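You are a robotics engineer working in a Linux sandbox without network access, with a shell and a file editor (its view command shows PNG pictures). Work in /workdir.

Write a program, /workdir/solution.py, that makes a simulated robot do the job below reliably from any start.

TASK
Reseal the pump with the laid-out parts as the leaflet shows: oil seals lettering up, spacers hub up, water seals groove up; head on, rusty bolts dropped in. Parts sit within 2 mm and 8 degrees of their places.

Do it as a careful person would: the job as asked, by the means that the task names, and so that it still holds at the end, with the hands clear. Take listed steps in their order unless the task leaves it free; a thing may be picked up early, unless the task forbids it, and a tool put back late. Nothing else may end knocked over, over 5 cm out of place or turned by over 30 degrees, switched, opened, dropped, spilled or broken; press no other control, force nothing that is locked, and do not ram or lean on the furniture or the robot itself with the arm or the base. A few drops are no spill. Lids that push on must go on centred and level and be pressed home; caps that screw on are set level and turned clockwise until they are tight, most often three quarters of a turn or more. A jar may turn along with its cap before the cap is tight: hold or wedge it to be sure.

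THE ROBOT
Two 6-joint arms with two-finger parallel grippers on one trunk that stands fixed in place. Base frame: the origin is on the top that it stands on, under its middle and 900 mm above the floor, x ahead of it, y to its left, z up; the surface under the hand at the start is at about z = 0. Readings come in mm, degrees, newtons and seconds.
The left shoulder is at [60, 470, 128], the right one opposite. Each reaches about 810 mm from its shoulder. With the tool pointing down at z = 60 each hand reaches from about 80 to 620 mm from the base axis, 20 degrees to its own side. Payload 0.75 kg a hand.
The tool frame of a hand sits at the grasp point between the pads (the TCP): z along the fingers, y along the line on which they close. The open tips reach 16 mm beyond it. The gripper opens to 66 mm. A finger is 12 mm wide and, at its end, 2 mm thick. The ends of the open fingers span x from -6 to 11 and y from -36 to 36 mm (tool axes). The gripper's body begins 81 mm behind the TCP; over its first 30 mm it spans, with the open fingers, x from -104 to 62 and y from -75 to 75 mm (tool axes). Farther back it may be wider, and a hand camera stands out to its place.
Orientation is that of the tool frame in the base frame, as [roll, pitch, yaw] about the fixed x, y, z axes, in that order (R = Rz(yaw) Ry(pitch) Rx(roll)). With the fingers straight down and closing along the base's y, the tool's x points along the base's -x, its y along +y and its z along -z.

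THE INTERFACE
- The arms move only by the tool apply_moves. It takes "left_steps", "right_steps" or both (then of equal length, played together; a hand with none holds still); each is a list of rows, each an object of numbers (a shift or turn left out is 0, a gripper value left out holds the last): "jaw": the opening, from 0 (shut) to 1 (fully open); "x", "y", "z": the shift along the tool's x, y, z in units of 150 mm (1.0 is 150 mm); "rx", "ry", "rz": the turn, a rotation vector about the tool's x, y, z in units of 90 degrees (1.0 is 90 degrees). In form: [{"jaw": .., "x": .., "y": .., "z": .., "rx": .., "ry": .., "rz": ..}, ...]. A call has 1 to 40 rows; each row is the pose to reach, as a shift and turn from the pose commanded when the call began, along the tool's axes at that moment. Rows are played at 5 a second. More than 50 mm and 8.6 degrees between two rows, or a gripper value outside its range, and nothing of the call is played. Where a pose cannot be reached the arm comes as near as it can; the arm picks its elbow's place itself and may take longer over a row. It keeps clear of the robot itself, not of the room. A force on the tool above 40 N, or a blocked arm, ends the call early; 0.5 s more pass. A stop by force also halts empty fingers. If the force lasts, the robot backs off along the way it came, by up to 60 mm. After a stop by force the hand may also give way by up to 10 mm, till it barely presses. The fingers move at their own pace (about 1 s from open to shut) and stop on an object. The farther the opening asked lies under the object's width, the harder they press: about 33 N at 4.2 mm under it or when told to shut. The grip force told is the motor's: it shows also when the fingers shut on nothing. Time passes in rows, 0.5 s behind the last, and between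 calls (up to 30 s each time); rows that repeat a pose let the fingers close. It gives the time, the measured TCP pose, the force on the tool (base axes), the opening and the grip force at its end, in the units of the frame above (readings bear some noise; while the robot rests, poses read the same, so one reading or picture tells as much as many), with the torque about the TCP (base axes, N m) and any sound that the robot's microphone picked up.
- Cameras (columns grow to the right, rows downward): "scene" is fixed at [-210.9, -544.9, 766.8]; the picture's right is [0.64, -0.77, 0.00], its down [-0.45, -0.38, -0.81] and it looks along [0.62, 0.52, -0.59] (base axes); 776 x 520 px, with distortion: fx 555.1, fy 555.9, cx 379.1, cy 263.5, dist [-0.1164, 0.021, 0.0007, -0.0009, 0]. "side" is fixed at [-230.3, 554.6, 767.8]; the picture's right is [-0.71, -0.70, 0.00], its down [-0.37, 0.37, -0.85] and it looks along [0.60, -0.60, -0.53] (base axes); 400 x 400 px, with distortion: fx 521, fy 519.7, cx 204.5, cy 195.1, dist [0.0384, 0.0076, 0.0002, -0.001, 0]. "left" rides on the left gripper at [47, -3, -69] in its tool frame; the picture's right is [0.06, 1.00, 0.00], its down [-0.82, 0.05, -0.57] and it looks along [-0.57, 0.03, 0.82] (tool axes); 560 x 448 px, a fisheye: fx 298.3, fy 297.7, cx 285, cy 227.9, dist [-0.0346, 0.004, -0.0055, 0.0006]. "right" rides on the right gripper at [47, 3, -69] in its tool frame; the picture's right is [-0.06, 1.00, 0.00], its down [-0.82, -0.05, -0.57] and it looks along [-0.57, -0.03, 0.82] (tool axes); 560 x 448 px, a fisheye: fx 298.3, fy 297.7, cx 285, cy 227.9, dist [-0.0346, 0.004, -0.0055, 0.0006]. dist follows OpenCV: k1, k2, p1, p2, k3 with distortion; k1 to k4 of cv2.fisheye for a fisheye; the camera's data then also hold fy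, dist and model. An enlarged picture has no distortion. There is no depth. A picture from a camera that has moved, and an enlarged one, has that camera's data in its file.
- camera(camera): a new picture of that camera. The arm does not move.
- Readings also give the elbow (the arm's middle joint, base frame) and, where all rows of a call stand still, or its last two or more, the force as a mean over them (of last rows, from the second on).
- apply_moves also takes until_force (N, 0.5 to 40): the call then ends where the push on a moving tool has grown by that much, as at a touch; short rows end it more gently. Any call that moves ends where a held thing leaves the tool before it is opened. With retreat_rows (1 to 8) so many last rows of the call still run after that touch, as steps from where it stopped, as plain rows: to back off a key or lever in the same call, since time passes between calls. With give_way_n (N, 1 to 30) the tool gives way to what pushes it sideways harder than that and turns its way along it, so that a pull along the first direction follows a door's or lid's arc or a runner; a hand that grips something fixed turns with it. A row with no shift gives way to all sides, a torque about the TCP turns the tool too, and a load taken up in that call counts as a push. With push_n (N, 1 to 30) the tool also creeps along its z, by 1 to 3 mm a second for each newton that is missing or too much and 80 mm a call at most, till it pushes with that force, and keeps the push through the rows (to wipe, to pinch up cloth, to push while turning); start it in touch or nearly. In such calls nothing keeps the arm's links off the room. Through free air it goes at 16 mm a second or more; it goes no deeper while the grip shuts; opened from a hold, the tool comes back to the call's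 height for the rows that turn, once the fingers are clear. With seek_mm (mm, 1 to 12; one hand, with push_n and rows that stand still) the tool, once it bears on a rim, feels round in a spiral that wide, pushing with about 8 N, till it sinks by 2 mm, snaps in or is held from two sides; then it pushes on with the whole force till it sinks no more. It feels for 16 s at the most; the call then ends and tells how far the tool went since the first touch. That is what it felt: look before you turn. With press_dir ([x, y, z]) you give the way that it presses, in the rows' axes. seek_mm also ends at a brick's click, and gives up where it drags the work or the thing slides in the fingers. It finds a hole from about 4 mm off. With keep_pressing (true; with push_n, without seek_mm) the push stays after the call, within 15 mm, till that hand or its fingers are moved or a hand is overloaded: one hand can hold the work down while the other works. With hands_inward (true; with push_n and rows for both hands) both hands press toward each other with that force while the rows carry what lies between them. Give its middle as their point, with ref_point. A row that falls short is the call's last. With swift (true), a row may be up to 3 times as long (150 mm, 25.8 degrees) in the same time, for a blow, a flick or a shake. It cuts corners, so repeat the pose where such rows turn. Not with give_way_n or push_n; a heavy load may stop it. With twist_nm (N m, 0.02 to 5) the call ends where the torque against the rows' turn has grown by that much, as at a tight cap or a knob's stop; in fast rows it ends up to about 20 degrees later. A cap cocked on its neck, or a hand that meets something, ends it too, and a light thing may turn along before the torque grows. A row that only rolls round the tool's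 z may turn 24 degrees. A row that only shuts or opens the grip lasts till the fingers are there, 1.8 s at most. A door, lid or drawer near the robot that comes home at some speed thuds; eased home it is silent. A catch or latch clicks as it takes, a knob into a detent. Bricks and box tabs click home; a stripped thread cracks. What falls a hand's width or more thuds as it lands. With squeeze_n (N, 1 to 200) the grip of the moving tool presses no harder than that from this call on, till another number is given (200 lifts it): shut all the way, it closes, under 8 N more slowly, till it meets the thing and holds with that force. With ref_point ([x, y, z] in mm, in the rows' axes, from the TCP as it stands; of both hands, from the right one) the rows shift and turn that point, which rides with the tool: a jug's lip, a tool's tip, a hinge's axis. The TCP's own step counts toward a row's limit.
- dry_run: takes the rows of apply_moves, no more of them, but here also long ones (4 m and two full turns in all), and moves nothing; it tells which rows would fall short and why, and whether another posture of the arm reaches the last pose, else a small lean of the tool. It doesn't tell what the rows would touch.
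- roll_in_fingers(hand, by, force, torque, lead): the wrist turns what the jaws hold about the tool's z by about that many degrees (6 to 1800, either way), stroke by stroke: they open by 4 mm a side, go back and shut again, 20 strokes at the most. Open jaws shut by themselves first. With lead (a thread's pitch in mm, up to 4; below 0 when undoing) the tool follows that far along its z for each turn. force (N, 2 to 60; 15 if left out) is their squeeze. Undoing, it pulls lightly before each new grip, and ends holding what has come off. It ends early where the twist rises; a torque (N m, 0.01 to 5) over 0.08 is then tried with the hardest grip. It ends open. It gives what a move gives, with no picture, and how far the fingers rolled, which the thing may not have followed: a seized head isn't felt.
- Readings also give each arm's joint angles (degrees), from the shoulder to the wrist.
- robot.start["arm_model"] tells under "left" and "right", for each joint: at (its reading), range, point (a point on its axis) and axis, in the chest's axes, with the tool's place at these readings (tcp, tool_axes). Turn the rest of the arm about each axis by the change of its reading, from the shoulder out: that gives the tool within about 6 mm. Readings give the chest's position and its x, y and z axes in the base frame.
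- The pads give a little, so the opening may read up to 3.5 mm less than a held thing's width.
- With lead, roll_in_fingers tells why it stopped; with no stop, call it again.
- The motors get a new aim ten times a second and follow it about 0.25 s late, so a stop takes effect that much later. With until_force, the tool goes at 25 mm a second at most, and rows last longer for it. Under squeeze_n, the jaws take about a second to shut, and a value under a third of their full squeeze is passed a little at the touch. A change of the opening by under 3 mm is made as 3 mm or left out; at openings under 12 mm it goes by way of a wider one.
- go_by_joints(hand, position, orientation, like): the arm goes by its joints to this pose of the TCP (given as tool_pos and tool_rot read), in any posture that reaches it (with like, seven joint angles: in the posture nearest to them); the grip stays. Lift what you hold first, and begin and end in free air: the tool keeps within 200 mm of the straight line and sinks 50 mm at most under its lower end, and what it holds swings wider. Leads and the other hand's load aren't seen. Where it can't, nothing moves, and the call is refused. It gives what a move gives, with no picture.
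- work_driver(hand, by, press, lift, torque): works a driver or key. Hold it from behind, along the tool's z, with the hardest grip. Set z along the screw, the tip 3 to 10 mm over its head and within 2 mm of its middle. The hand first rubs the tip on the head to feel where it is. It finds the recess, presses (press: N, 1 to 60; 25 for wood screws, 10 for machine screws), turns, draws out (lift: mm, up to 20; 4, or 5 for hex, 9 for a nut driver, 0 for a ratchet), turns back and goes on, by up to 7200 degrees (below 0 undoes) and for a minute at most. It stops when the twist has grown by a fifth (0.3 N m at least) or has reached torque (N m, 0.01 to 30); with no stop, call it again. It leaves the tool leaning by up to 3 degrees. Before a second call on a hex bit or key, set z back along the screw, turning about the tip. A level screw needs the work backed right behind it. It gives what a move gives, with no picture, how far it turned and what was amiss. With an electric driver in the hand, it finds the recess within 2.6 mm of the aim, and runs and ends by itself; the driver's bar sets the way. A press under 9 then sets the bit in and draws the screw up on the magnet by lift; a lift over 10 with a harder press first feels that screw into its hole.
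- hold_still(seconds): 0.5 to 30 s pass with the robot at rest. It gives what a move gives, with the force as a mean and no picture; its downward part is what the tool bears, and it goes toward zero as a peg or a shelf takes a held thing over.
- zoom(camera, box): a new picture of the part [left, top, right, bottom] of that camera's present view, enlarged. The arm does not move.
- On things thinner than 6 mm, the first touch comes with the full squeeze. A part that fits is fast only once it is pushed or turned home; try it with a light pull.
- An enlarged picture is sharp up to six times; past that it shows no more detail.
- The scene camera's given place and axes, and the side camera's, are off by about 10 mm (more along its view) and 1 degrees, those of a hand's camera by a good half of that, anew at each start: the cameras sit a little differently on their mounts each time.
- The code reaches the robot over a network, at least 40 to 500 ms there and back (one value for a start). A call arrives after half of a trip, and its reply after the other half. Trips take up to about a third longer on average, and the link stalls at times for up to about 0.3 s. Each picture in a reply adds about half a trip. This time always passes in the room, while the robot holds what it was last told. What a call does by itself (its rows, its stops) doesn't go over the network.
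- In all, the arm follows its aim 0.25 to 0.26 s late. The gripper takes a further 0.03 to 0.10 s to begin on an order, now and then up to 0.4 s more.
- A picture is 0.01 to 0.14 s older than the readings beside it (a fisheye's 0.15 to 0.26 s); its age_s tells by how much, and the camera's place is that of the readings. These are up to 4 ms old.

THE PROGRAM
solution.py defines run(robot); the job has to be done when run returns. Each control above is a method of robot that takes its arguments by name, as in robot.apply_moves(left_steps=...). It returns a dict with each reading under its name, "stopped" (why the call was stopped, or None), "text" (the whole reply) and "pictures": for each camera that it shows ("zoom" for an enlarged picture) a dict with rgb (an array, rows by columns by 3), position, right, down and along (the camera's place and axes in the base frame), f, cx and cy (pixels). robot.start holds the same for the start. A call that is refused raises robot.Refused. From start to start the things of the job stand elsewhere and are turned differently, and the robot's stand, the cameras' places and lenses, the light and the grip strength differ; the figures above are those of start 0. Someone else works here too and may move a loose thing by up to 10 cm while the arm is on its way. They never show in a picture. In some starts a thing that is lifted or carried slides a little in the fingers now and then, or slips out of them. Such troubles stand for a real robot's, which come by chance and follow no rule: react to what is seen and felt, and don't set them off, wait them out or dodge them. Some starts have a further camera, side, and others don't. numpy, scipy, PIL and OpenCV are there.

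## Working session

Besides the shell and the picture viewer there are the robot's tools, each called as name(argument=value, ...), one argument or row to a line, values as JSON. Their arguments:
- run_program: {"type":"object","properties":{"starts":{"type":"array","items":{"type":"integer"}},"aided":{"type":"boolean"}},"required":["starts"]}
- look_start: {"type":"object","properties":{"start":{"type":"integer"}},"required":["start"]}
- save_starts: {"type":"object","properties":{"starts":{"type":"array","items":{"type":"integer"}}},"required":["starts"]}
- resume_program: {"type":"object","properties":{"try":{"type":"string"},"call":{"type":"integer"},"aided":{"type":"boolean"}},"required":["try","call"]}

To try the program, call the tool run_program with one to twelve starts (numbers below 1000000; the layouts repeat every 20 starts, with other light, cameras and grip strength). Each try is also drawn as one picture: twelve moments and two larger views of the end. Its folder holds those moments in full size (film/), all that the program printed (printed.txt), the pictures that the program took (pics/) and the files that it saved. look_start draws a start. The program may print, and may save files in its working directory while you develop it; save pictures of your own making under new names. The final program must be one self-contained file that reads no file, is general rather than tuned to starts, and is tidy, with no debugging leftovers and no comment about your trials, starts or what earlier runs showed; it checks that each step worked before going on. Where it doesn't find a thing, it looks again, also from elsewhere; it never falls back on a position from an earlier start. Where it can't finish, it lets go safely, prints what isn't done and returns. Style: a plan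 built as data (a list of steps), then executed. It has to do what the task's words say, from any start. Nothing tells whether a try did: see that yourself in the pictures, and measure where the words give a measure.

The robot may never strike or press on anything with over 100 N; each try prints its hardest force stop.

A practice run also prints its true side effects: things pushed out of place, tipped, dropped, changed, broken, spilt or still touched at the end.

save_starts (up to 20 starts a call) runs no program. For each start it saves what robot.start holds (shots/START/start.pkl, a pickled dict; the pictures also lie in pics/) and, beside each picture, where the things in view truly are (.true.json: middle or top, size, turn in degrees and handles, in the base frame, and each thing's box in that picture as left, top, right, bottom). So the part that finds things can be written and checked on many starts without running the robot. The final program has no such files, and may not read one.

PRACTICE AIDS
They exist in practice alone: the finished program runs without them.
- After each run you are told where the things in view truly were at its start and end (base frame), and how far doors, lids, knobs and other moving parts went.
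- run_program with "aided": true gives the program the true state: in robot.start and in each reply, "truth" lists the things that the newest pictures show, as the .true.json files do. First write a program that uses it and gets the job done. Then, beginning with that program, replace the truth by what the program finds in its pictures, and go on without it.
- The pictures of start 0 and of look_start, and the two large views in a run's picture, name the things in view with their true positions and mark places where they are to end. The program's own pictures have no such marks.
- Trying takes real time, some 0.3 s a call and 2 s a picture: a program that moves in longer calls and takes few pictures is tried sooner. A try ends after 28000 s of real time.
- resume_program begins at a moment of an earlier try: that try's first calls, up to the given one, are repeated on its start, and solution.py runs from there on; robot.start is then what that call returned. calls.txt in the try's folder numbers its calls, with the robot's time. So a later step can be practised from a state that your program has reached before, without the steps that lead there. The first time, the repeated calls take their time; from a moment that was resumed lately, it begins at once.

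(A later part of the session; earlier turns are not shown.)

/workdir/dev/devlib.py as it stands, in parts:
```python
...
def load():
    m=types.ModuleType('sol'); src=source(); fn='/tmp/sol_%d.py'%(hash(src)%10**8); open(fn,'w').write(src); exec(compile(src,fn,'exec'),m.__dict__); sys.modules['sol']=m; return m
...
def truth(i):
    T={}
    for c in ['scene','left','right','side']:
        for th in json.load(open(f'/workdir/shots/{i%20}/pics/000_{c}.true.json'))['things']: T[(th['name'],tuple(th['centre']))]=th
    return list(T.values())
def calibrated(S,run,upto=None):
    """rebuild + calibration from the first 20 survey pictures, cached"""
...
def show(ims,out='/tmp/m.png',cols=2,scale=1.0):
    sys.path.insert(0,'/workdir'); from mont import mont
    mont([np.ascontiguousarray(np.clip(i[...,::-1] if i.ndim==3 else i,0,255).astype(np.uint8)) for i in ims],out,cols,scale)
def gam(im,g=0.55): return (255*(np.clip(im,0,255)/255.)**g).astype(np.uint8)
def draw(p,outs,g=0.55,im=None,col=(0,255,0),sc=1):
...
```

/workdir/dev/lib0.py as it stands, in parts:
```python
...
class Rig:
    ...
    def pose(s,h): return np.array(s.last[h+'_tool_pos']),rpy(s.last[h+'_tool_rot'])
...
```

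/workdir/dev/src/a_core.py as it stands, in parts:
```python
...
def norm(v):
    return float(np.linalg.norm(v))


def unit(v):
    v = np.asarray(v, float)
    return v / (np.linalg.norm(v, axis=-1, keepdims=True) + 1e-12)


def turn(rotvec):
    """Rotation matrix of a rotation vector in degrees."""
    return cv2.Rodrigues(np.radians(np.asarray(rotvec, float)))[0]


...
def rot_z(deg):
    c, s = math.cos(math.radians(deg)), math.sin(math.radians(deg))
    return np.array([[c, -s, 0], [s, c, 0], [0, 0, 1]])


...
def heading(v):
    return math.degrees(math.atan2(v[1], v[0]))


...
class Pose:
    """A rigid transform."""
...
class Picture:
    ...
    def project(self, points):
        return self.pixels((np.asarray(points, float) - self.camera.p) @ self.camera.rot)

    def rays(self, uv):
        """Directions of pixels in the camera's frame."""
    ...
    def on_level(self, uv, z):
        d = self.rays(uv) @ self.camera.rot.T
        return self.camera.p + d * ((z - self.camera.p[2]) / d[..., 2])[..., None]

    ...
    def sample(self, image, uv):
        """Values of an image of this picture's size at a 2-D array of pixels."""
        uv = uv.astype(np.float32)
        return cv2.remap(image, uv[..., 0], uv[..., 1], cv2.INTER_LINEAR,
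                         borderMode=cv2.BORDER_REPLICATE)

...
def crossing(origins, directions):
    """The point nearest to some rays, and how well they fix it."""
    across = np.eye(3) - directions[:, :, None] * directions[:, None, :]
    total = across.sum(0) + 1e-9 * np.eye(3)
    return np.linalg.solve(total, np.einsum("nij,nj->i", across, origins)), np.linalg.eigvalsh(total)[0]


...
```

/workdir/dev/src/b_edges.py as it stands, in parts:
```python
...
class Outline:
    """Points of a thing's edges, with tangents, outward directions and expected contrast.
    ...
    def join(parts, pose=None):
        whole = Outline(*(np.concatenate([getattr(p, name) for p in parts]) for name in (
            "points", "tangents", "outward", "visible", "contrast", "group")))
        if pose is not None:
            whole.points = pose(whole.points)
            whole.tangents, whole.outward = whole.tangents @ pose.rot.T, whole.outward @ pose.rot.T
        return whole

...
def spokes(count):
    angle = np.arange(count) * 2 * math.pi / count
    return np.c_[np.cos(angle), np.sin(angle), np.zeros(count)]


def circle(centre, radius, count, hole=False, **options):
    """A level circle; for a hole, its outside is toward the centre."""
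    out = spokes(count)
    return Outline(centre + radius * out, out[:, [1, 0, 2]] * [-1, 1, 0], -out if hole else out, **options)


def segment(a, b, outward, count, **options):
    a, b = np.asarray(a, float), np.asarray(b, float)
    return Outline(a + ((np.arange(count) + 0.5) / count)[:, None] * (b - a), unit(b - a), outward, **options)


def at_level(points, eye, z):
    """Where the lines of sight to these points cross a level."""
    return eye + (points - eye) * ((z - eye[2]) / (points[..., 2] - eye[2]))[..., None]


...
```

View /workdir/start0/pics/000_scene.png

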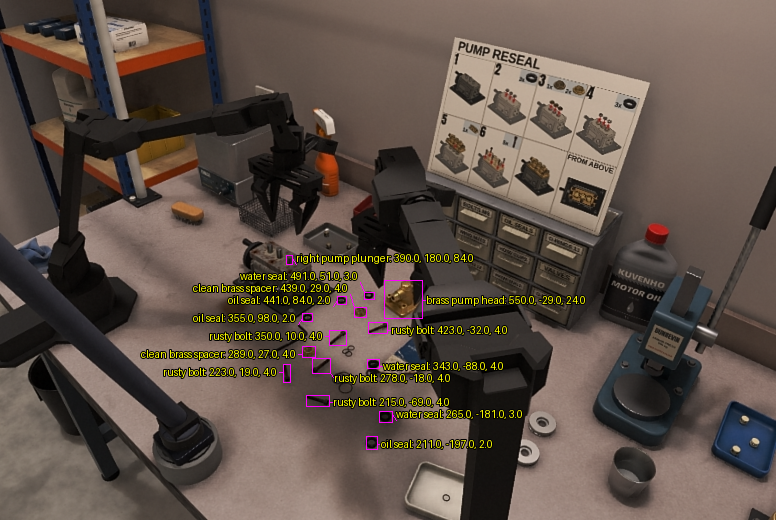

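```bash
cd /workdir; cat > /tmp/a.py <<'E'
import sys; sys.path.insert(0,'/workdir/dev')
from devlib import *
S=load()
L,arms,P=calibrated(S,'007_start0')
print([(p.n,p.arm.hand) for p in P])
D={p.n:p for p in P}
show([gam(D[n].rgb) for n in (30,32,34,36,37,15)],'/tmp/m.png',3,1.0)
for t in truth(0): print(t)
E
python /tmp/a.py
```

```text
[(3, 'right'), (5, 'right'), (7, 'right'), (9, 'right'), (11, 'right'), (13, 'right'), (15, 'right'), (17, 'right'), (19, 'right'), (22, 'left'), (24, 'left'), (26, 'left'), (28, 'left'), (30, 'left'), (32, 'left'), (34, 'left'), (36, 'left'), (37, 'left'), (42, 'right'), (44, 'right')]
{'name': 'oil seal', 'centre': [211.0, -197.0, 2.0], 'size': [20.0, 20.0, 5.0], 'yaw': 63.0, 'tilt': 0, 'foot_top_z': [0.0, 5.0], 'box': [301, 288, 311, 296]}
{'name': 'oil seal', 'centre': [441.0, 84.0, 2.0], 'size': [20.0, 20.0, 5.0], 'yaw': 178.0, 'tilt': 0, 'foot_top_z': [0.0, 5.0], 'box': [131, 300, 141, 308]}
{'name': 'oil seal', 'centre': [355.0, 98.0, 2.0], 'size': [20.0, 20.0, 5.0], 'yaw': 126.0, 'tilt': 0, 'foot_top_z': [0.0, 5.0], 'box': [153, 324, 163, 333]}
{'name': 'clean brass spacer', 'centre': [289.0, 27.0, 4.0], 'size': [26.0, 26.0, 8.0], 'yaw': -12.0, 'tilt': 0, 'foot_top_z': [0.0, 9.0], 'box': [200, 322, 213, 333]}
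{'name': 'clean brass spacer', 'centre': [439.0, 29.0, 4.0], 'size': [26.0, 26.0, 8.0], 'yaw': 81.0, 'tilt': 0, 'foot_top_z': [0.0, 9.0], 'box': [150, 287, 163, 297]}
{'name': 'scuffed brass spacer', 'centre': [371.0, -260.0, 4.0], 'size': [26.0, 26.0, 8.0], 'yaw': -100.0, 'tilt': 0, 'foot_top_z': [0.0, 9.0], 'box': [261, 243, 272, 252]}
{'name': 'water seal', 'centre': [343.0, -88.0, 4.0], 'size': [21.0, 21.0, 5.0], 'yaw': -48.0, 'tilt': 11, 'foot_top_z': [0.0, 9.0], 'box': [221, 282, 231, 290]}
{'name': 'water seal', 'centre': [491.0, 51.0, 3.0], 'size': [21.0, 21.0, 5.0], 'yaw': 167.0, 'tilt': 0, 'foot_top_z': [0.0, 5.0]}
{'name': 'water seal', 'centre': [265.0, -181.0, 3.0], 'size': [21.0, 21.0, 5.0], 'yaw': -9.0, 'tilt': 0, 'foot_top_z': [0.0, 5.0], 'box': [276, 280, 286, 287]}
{'name': 'brass pump head', 'centre': [550.0, -29.0, 24.0], 'size': [132.0, 58.0, 48.0], 'yaw': -9.0, 'tilt': 0, 'foot_top_z': [0.0, 48.0], 'box': [123, 240, 170, 277]}
{'name': 'rusty bolt', 'centre': [423.0, -32.0, 4.0], 'size': [10.0, 10.0, 40.0], 'yaw': -19.0, 'tilt': 87, 'foot_top_z': [-2.0, 10.0], 'box': [176, 273, 187, 288]}
{'name': 'rusty bolt', 'centre': [350.0, 10.0, 4.0], 'size': [10.0, 10.0, 40.0], 'yaw': 0.0, 'tilt': 87, 'foot_top_z': [-2.0, 10.0], 'box': [184, 300, 199, 313]}
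{'name': 'rusty bolt', 'centre': [278.0, -18.0, 4.0], 'size': [10.0, 10.0, 40.0], 'yaw': -179.0, 'tilt': 87, 'foot_top_z': [-2.0, 10.0], 'box': [218, 312, 235, 325]}
{'name': 'rusty bolt', 'centre': [223.0, 19.0, 4.0], 'size': [10.0, 10.0, 40.0], 'yaw': -124.0, 'tilt': 87, 'foot_top_z': [-2.0, 10.0], 'box': [224, 338, 245, 346]}
{'name': 'rusty bolt', 'centre': [215.0, -69.0, 4.0], 'size': [10.0, 10.0, 40.0], 'yaw': -72.0, 'tilt': 87, 'foot_top_z': [-2.0, 10.0], 'box': [262, 312, 273, 329]}
{'name': 'right pump plunger', 'centre': [390.0, 180.0, 84.0], 'moves': 'slides', 'axis': [0.0, 0.0, 1.0], 'now': -3.5, 'shut_open': [-4.0, 4.0]}
```

View /tmp/m.png

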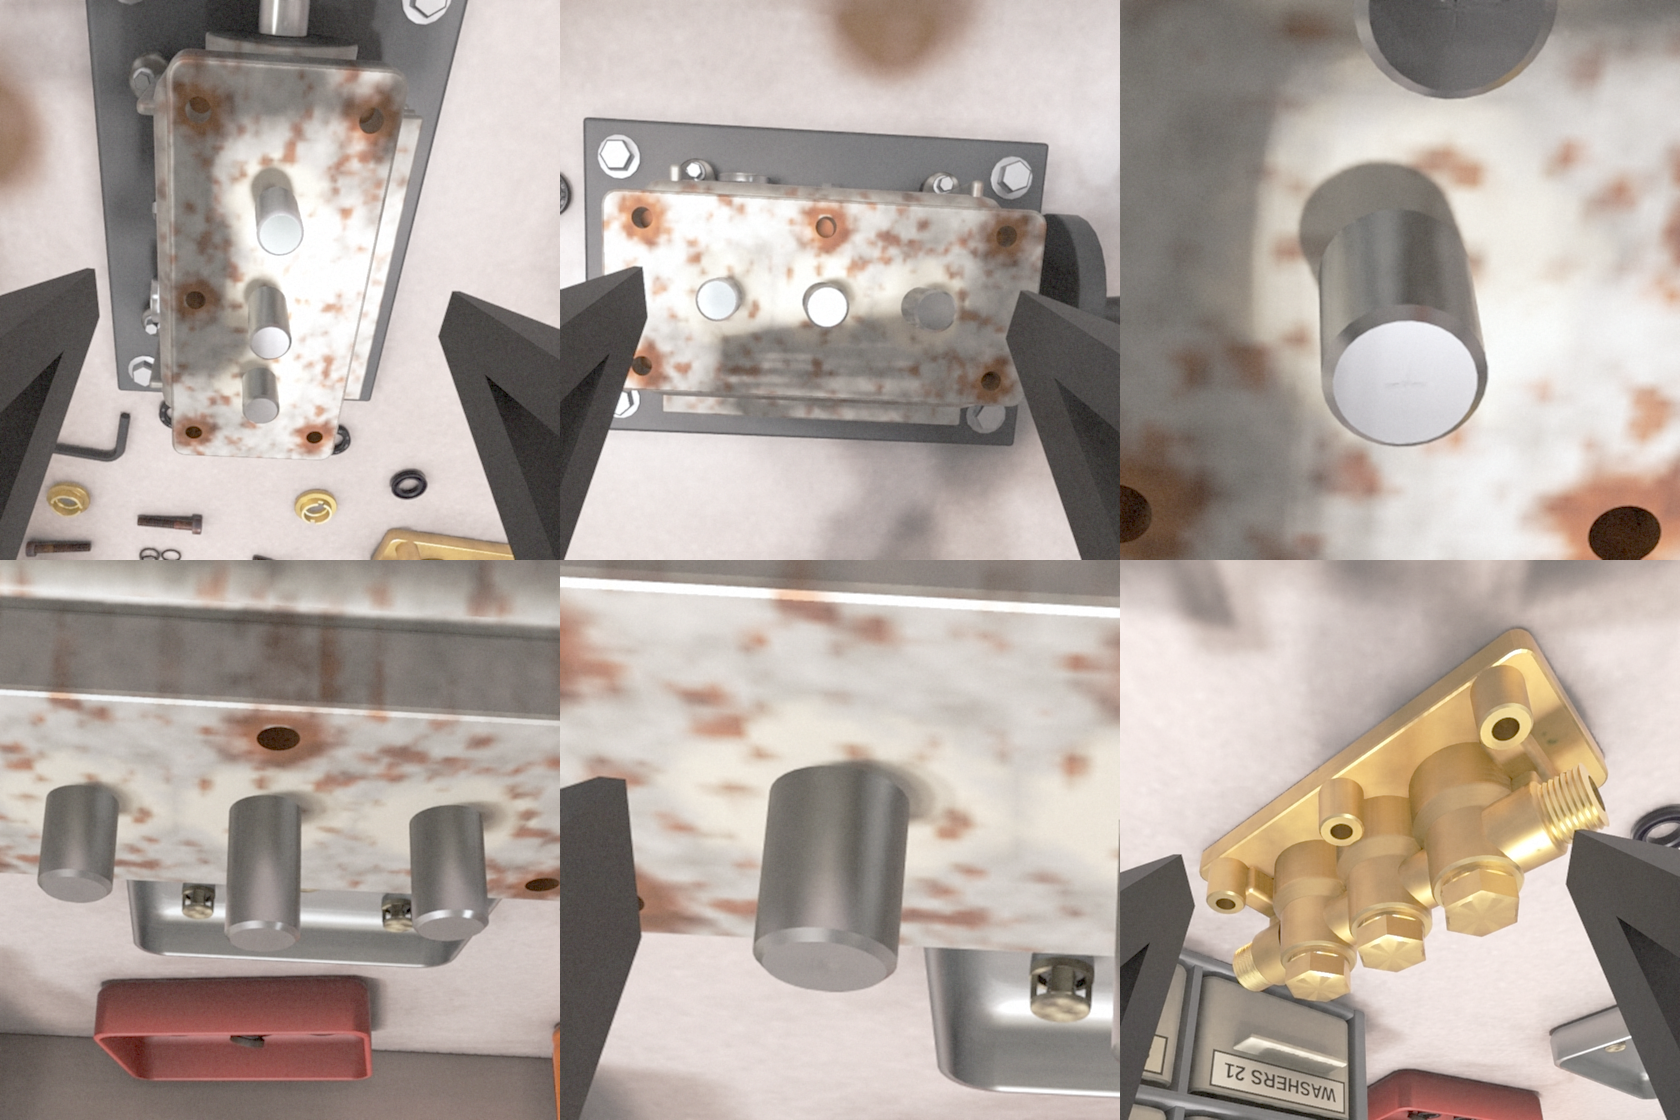

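```bash
cd /workdir; cat > /tmp/a.py <<'E'
import sys; sys.path.insert(0,'/workdir/dev')
from devlib import *
S=load()
L,arms,P=calibrated(S,'007_start0')
D={p.n:p for p in P}
def tri(obs):
    o=np.array([D[n].camera.p for n in obs]); d=np.array([D[n].camera.rot@D[n].rays(np.array(u,float)) for n,u in obs.items()])
    X,_=S.crossing(o,d); return X,[round(S.norm(D[n].project(X)-u),1) for n,u in obs.items()]
for name,obs in {'h-+':{30:(199,108),32:(446,236)},'h++':{30:(371,121),32:(430,381),36:(542,325)},'hm':{30:(195,300),32:(266,227),36:(278,178)},'h--':{30:(193,432),32:(81,217)},'h+-':{30:(314,437),32:(81,366),34:(504,532)},
 'pl':{30:(280,233),32:(375,311),36:(450,362)},'pm':{30:(271,342),32:(266,306),36:(263,375)},'pr':{30:(261,409),32:(155,300),36:(76,326),34:(287,380),37:(266,407)}}.items():
    print(name,*tri(obs))
show([gam(D[n].rgb) for n in (15,17,19,26,28,13)],'/tmp/m.png',3,1.0)
E
python /tmp/a.py
```

```text
h-+ [367.81 261.84  81.39] [1.1, 0.9]
h++ [411.63 262.1   80.31] [3.1, 0.7, 3.8]
hm [367.75 207.88  80.7 ] [2.4, 0.8, 4.2]
h-- [368.07 153.88  81.89] [0.3, 0.4]
h+- [412.14 154.12  81.61] [0.2, 0.1, 1.4]
pl [389.78 238.11  98.42] [3.2, 0.9, 4.0]
pm [389.97 208.02 102.4 ] [3.1, 0.9, 5.1]
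pr [390.29 177.98  95.79] [1.1, 1.6, 5.3, 9.0, 6.1]
```

View /tmp/m.png

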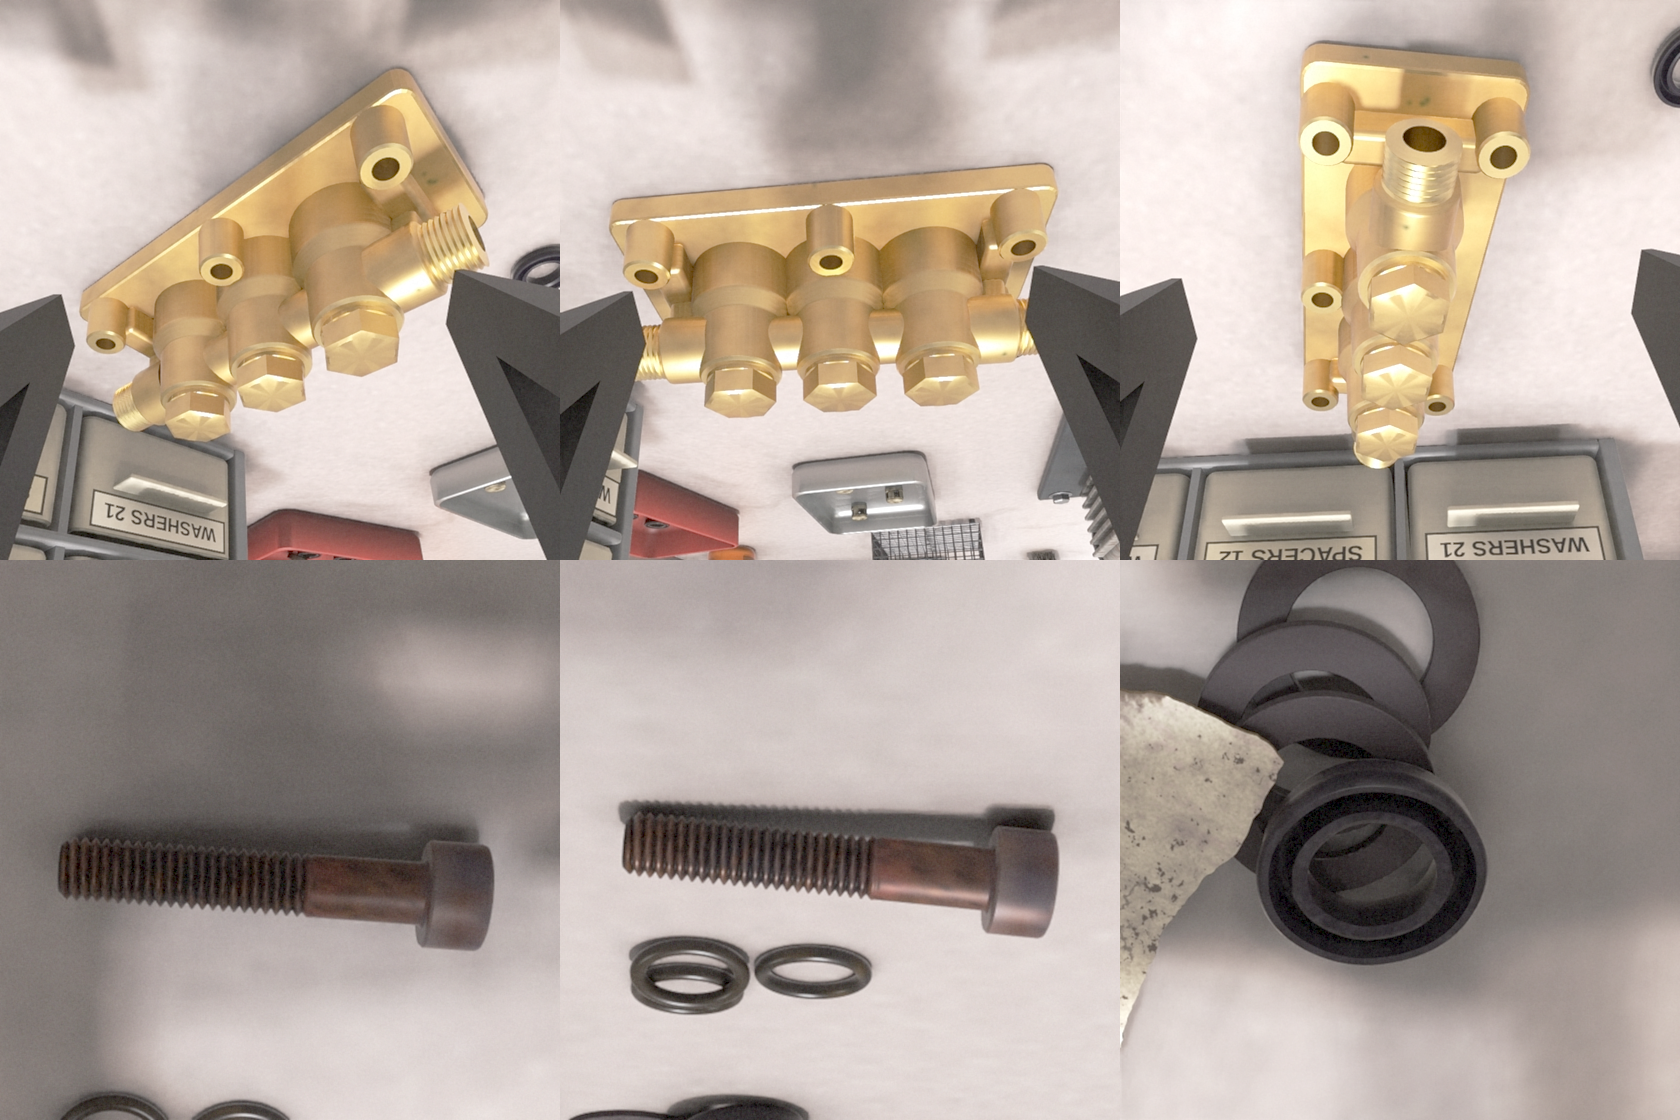

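```bash
cd /workdir; cat > /tmp/a.py <<'E'
import sys; sys.path.insert(0,'/workdir/dev')
from devlib import *
S=load()
L,arms,P=calibrated(S,'007_start0')
D={p.n:p for p in P}
def tri(obs):
    o=np.array([D[n].camera.p for n in obs]); d=np.array([D[n].camera.rot@D[n].rays(np.array(u,float)) for n,u in obs.items()])
    X,_=S.crossing(o,d); return X,[round(S.norm(D[n].project(X)-u),1) for n,u in obs.items()]
R={}
for name,obs in {'b1':{15:(385,168),17:(463,246),19:(205,144)},'bm':{15:(221,271),17:(271,261),19:(203,299)},'b3':{15:(105,343),17:(86,275),19:(199,400)},
 'c1':{15:(362,352),17:(380,388),19:(287,312)},'c2':{15:(273,392),17:(280,395),19:(274,387)},'c3':{15:(196,424),17:(181,400),19:(266,438)}}.items():
    R[name]=tri(obs)[0]; print(name,*tri(obs))
ex=S.unit((R['b3']-R['b1'])*[1,1,0]); T=S.Pose(R['c2']*[1,1,0],S.rot_z(S.heading(ex)))
print(S.heading(ex))
for k,v in R.items(): print(k,T.inv()(v))
print([T.inv()(D[19].on_level(np.array(u,float),R['b1'][2])) for u in ((383,156),(317,406))])
# ortho views
ims=[]
for n in (15,17,19):
  for z in (5,R['b1'][2],48):
    g=np.stack(np.meshgrid(np.arange(-75,75,.25),np.arange(40,-40,-.25)),-1); X=T(np.dstack([g,np.full(g.shape[:2],z)]))
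    im=gam(D[n].sample(D[n].rgb,D[n].project(X)),.8).copy()
    im[::40,::4]=(0,0,255); im[::4,20::40]=(0,0,255)
    ims.append(im)
show(ims,'/tmp/m.png',3,1.0)
E
python /tmp/a.py
```

```text
b1 [491.49 -45.5   24.64] [3.8, 9.3, 8.0]
bm [544.44 -53.03  23.98] [3.5, 8.2, 5.6]
b3 [597.19 -61.32  23.61] [2.9, 7.1, 3.6]
c1 [518.43 -27.01  55.69] [2.9, 6.2, 5.1]
c2 [547.51 -31.68  56.07] [2.1, 6.9, 5.8]
c3 [577.19 -35.89  54.87] [5.3, 6.7, 3.6]
-8.510294160699193
b1 [-53.36 -21.96  24.64]
bm [  0.12 -21.57  23.98]
b3 [ 53.52 -21.96  23.61]
c1 [-29.45   0.32  55.69]
c2 [ 0.    0.   56.07]
c3 [29.98  0.23 54.87]
[array([-52.51,  23.12,  24.64]), array([54.31, 22.89, 24.64])]
```

View /tmp/m.png

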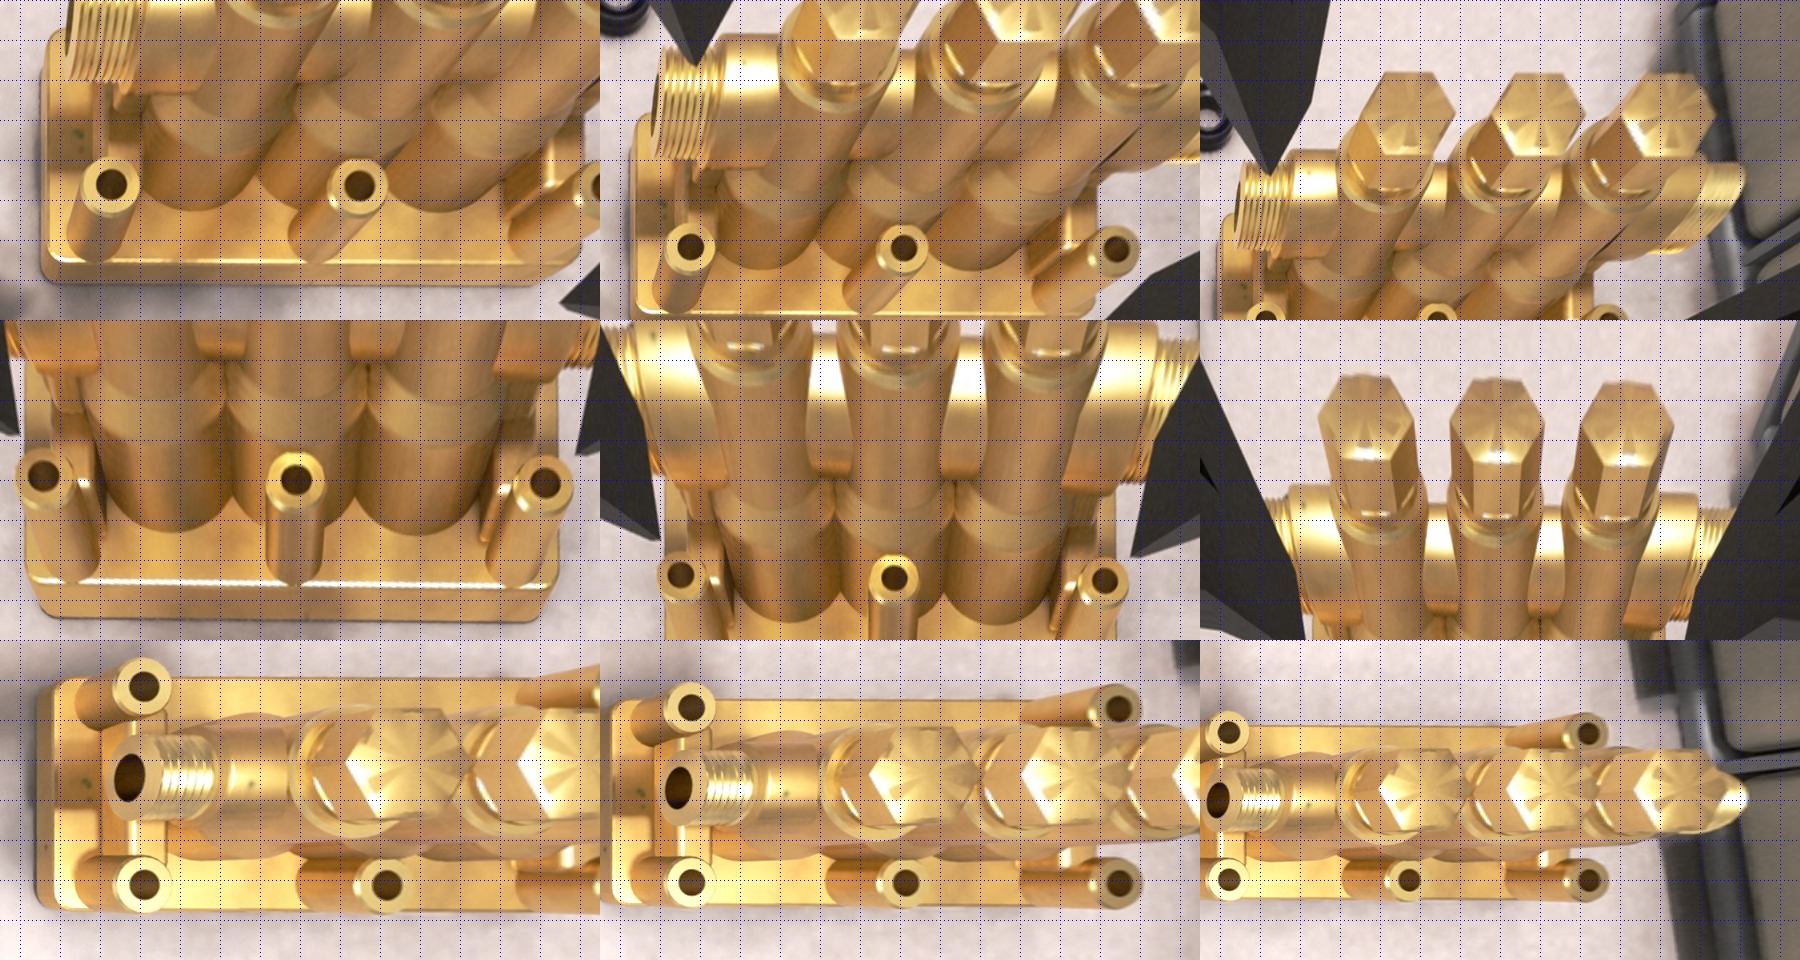

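```bash
cd /workdir; cat > dev/src/c_parts.py <<'E'
# ---------------------------------------------------------------- the parts' shapes

PLUNGER_RADIUS = 6.0
PLUNGERS = vec((0, -30, 14.5), (0, 0, 21.5), (0, 30, 18))
HOLES = vec((22, -54, 0), (22, 54, 0), (-22, -54, 0), (-22, 54, 0), (-22, 0, 0))
HOLE_RADIUS = 3.3
BOSS_HEIGHT = 24.0

# Rings as stacked tubes of (outer radius, inner radius, foot, top).
TUBES = {
    "oil seal": [(10.0, 6.2, 0, 4.6)],
    "water seal": [(10.5, 6.4, 0, 5.3)],
    "spacer": [(13.0, 6.35, 0, 2.9), (9.2, 7.9, 2.9, 8.3)],
}


def radial(points):
    return np.hypot(points[..., 0], points[..., 1])


def hidden_by(tubes, points, eye):
    """Which points are hidden from an eye above by upright tubes round the origin."""
    hidden = np.zeros(len(points), bool)
    for outer, inner, foot, top in tubes:
        for z in np.linspace(foot, top, 5):
            r = radial(at_level(points, eye, z))
            hidden |= (z > points[:, 2] + 0.2) & (r < outer - 0.05) & (r > inner + 0.05)
    return hidden


def ring_outline(shape, pose, picture, count=48):
    """A ring's rims; group 0 is its contour, 1 its bore's contour, 2 the creases on it."""
    eye, tubes = pose.inv()(picture.camera.p), TUBES[shape]
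    dark = 0 if shape == "spacer" else 1
    facing = spokes(count) @ eye
    parts = []
    for level, (outer, inner, foot, top) in enumerate(tubes):
        for radius, hole in ((outer, False), (inner, True)):
            for z in (foot, top):
                rim = circle(z * UP, radius, count, hole)
                wall_seen = (facing > radius) != hole
                contour = (wall_seen if z == foot else ~wall_seen) & (level == 0)
                rim.visible = (wall_seen | (z == top)) & ~hidden_by(tubes, rim.points, eye)
                rim.contrast, rim.group = contour * dark, np.where(contour, int(hole), 2)
                parts.append(rim)
    return Outline.join(parts, pose)


def tilted(x):
    """A pose from three shifts and two tilts."""
    return Pose(x[:3], turn((x[3], x[4], 0)))


def holes_outline(pose, height=0.0, radius=HOLE_RADIUS):
    return Outline.join([circle(hole + height * UP, radius, 24, contrast=1, group=k)
                         for k, hole in enumerate(HOLES)], pose)


def plunger_outline(top, picture, length=10.0):
    """The face, the chamfer's foot and the flanks of a plunger."""
    toward = unit((picture.camera.p - top) * [1, 1, 0])
    side = np.cross(UP, toward)
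    parts = [circle(top, 5.2, 36), circle(top - 0.8 * UP, PLUNGER_RADIUS, 36, group=1)]
    for s in (side, -side):
        parts.append(segment(top + PLUNGER_RADIUS * s - UP, top + PLUNGER_RADIUS * s - length * UP, s, 10, group=2))
    return Outline.join(parts)
E
cat > /tmp/a.py <<'E'
import sys; sys.path.insert(0,'/workdir/dev')
from devlib import *
S=load()
L,arms,P=calibrated(S,'007_start0')
D={p.n:p for p in P}
ims=[]
for n in (30,32):
    p=D[n]
    m=lambda x,p: S.holes_outline(S.Pose(x[:3],S.rot_z(x[3])),0,x[4])
    f=S.Fit([p],m,[390,208,81,0,3.0],[3,3,3,2,1]); print(n,f.x,f.share,f.deviation)
    T=S.Pose(f.x[:3],S.rot_z(f.x[3])); outs=[m(f.x,p)]
    for pl in S.PLUNGERS:
        g=S.Fit([p],lambda x,p:S.plunger_outline(x,p),T(pl),[1,1,2],reaches=(6,4,3),least=0.03); print('  ',T.inv()(g.x),g.share,g.deviation); outs.append(S.plunger_outline(g.x,p))
    ims.append(draw(p,outs,sc=1.5))
for n,k in ((34,0),(36,0),(36,1),(36,2),(37,0)):
    p=D[n]; g=S.Fit([p],lambda x,p:S.plunger_outline(x,p),T(S.PLUNGERS[k]),[1,1,2],reaches=(20,12,6,4,3),least=0.03); print(n,k,T.inv()(g.x),g.share,g.deviation)
    if n!=36: ims.append(draw(p,S.plunger_outline(g.x,p),sc=1.5))
show(ims,'/tmp/m.png',2,1.0)
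E
python /tmp/a.py
```

```text
30 [389.96 207.52  81.23   0.29   2.99] 0.8850397200634083 [0.12 0.2  0.34 0.13 0.08]
   [  0.13 -30.29  15.06] 0.7576512293035281 [0.16 0.8  0.97]
   [ 0.1  -0.2  21.92] 0.7765211055892102 [0.18 0.71 1.17]
   [ 0.13 30.1  18.06] 0.8586956521739131 [0.14 0.49 1.16]
32 [389.73 208.    81.33   0.26   3.01] 0.9833333333333333 [0.09 0.09 0.3  0.09 0.06]
   [ -0.   -29.89  14.83] 0.7717391304347826 [0.14 0.22 1.58]
   [ 0.14  0.16 21.33] 0.5 [0.16 0.17 1.58]
   [ 0.17 30.39 17.94] 0.5834601306073044 [0.16 0.39 1.55]
34 0 [  0.54 -30.86  14.63] 0.955550852407148 [0.05 0.25 0.39]
36 0 [  0.36 -29.69  14.47] 0.8105531734760834 [0.8  0.13 0.37]
36 1 [ 0.17  0.42 21.37] 0.82502531890132 [0.86 0.11 0.36]
36 2 [ 0.05 30.54 17.8 ] 0.8222730094341983 [0.82 0.25 0.36]
37 0 [  0.51 -29.73  14.41] 0.7942943252659075 [0.61 0.09 0.28]
```

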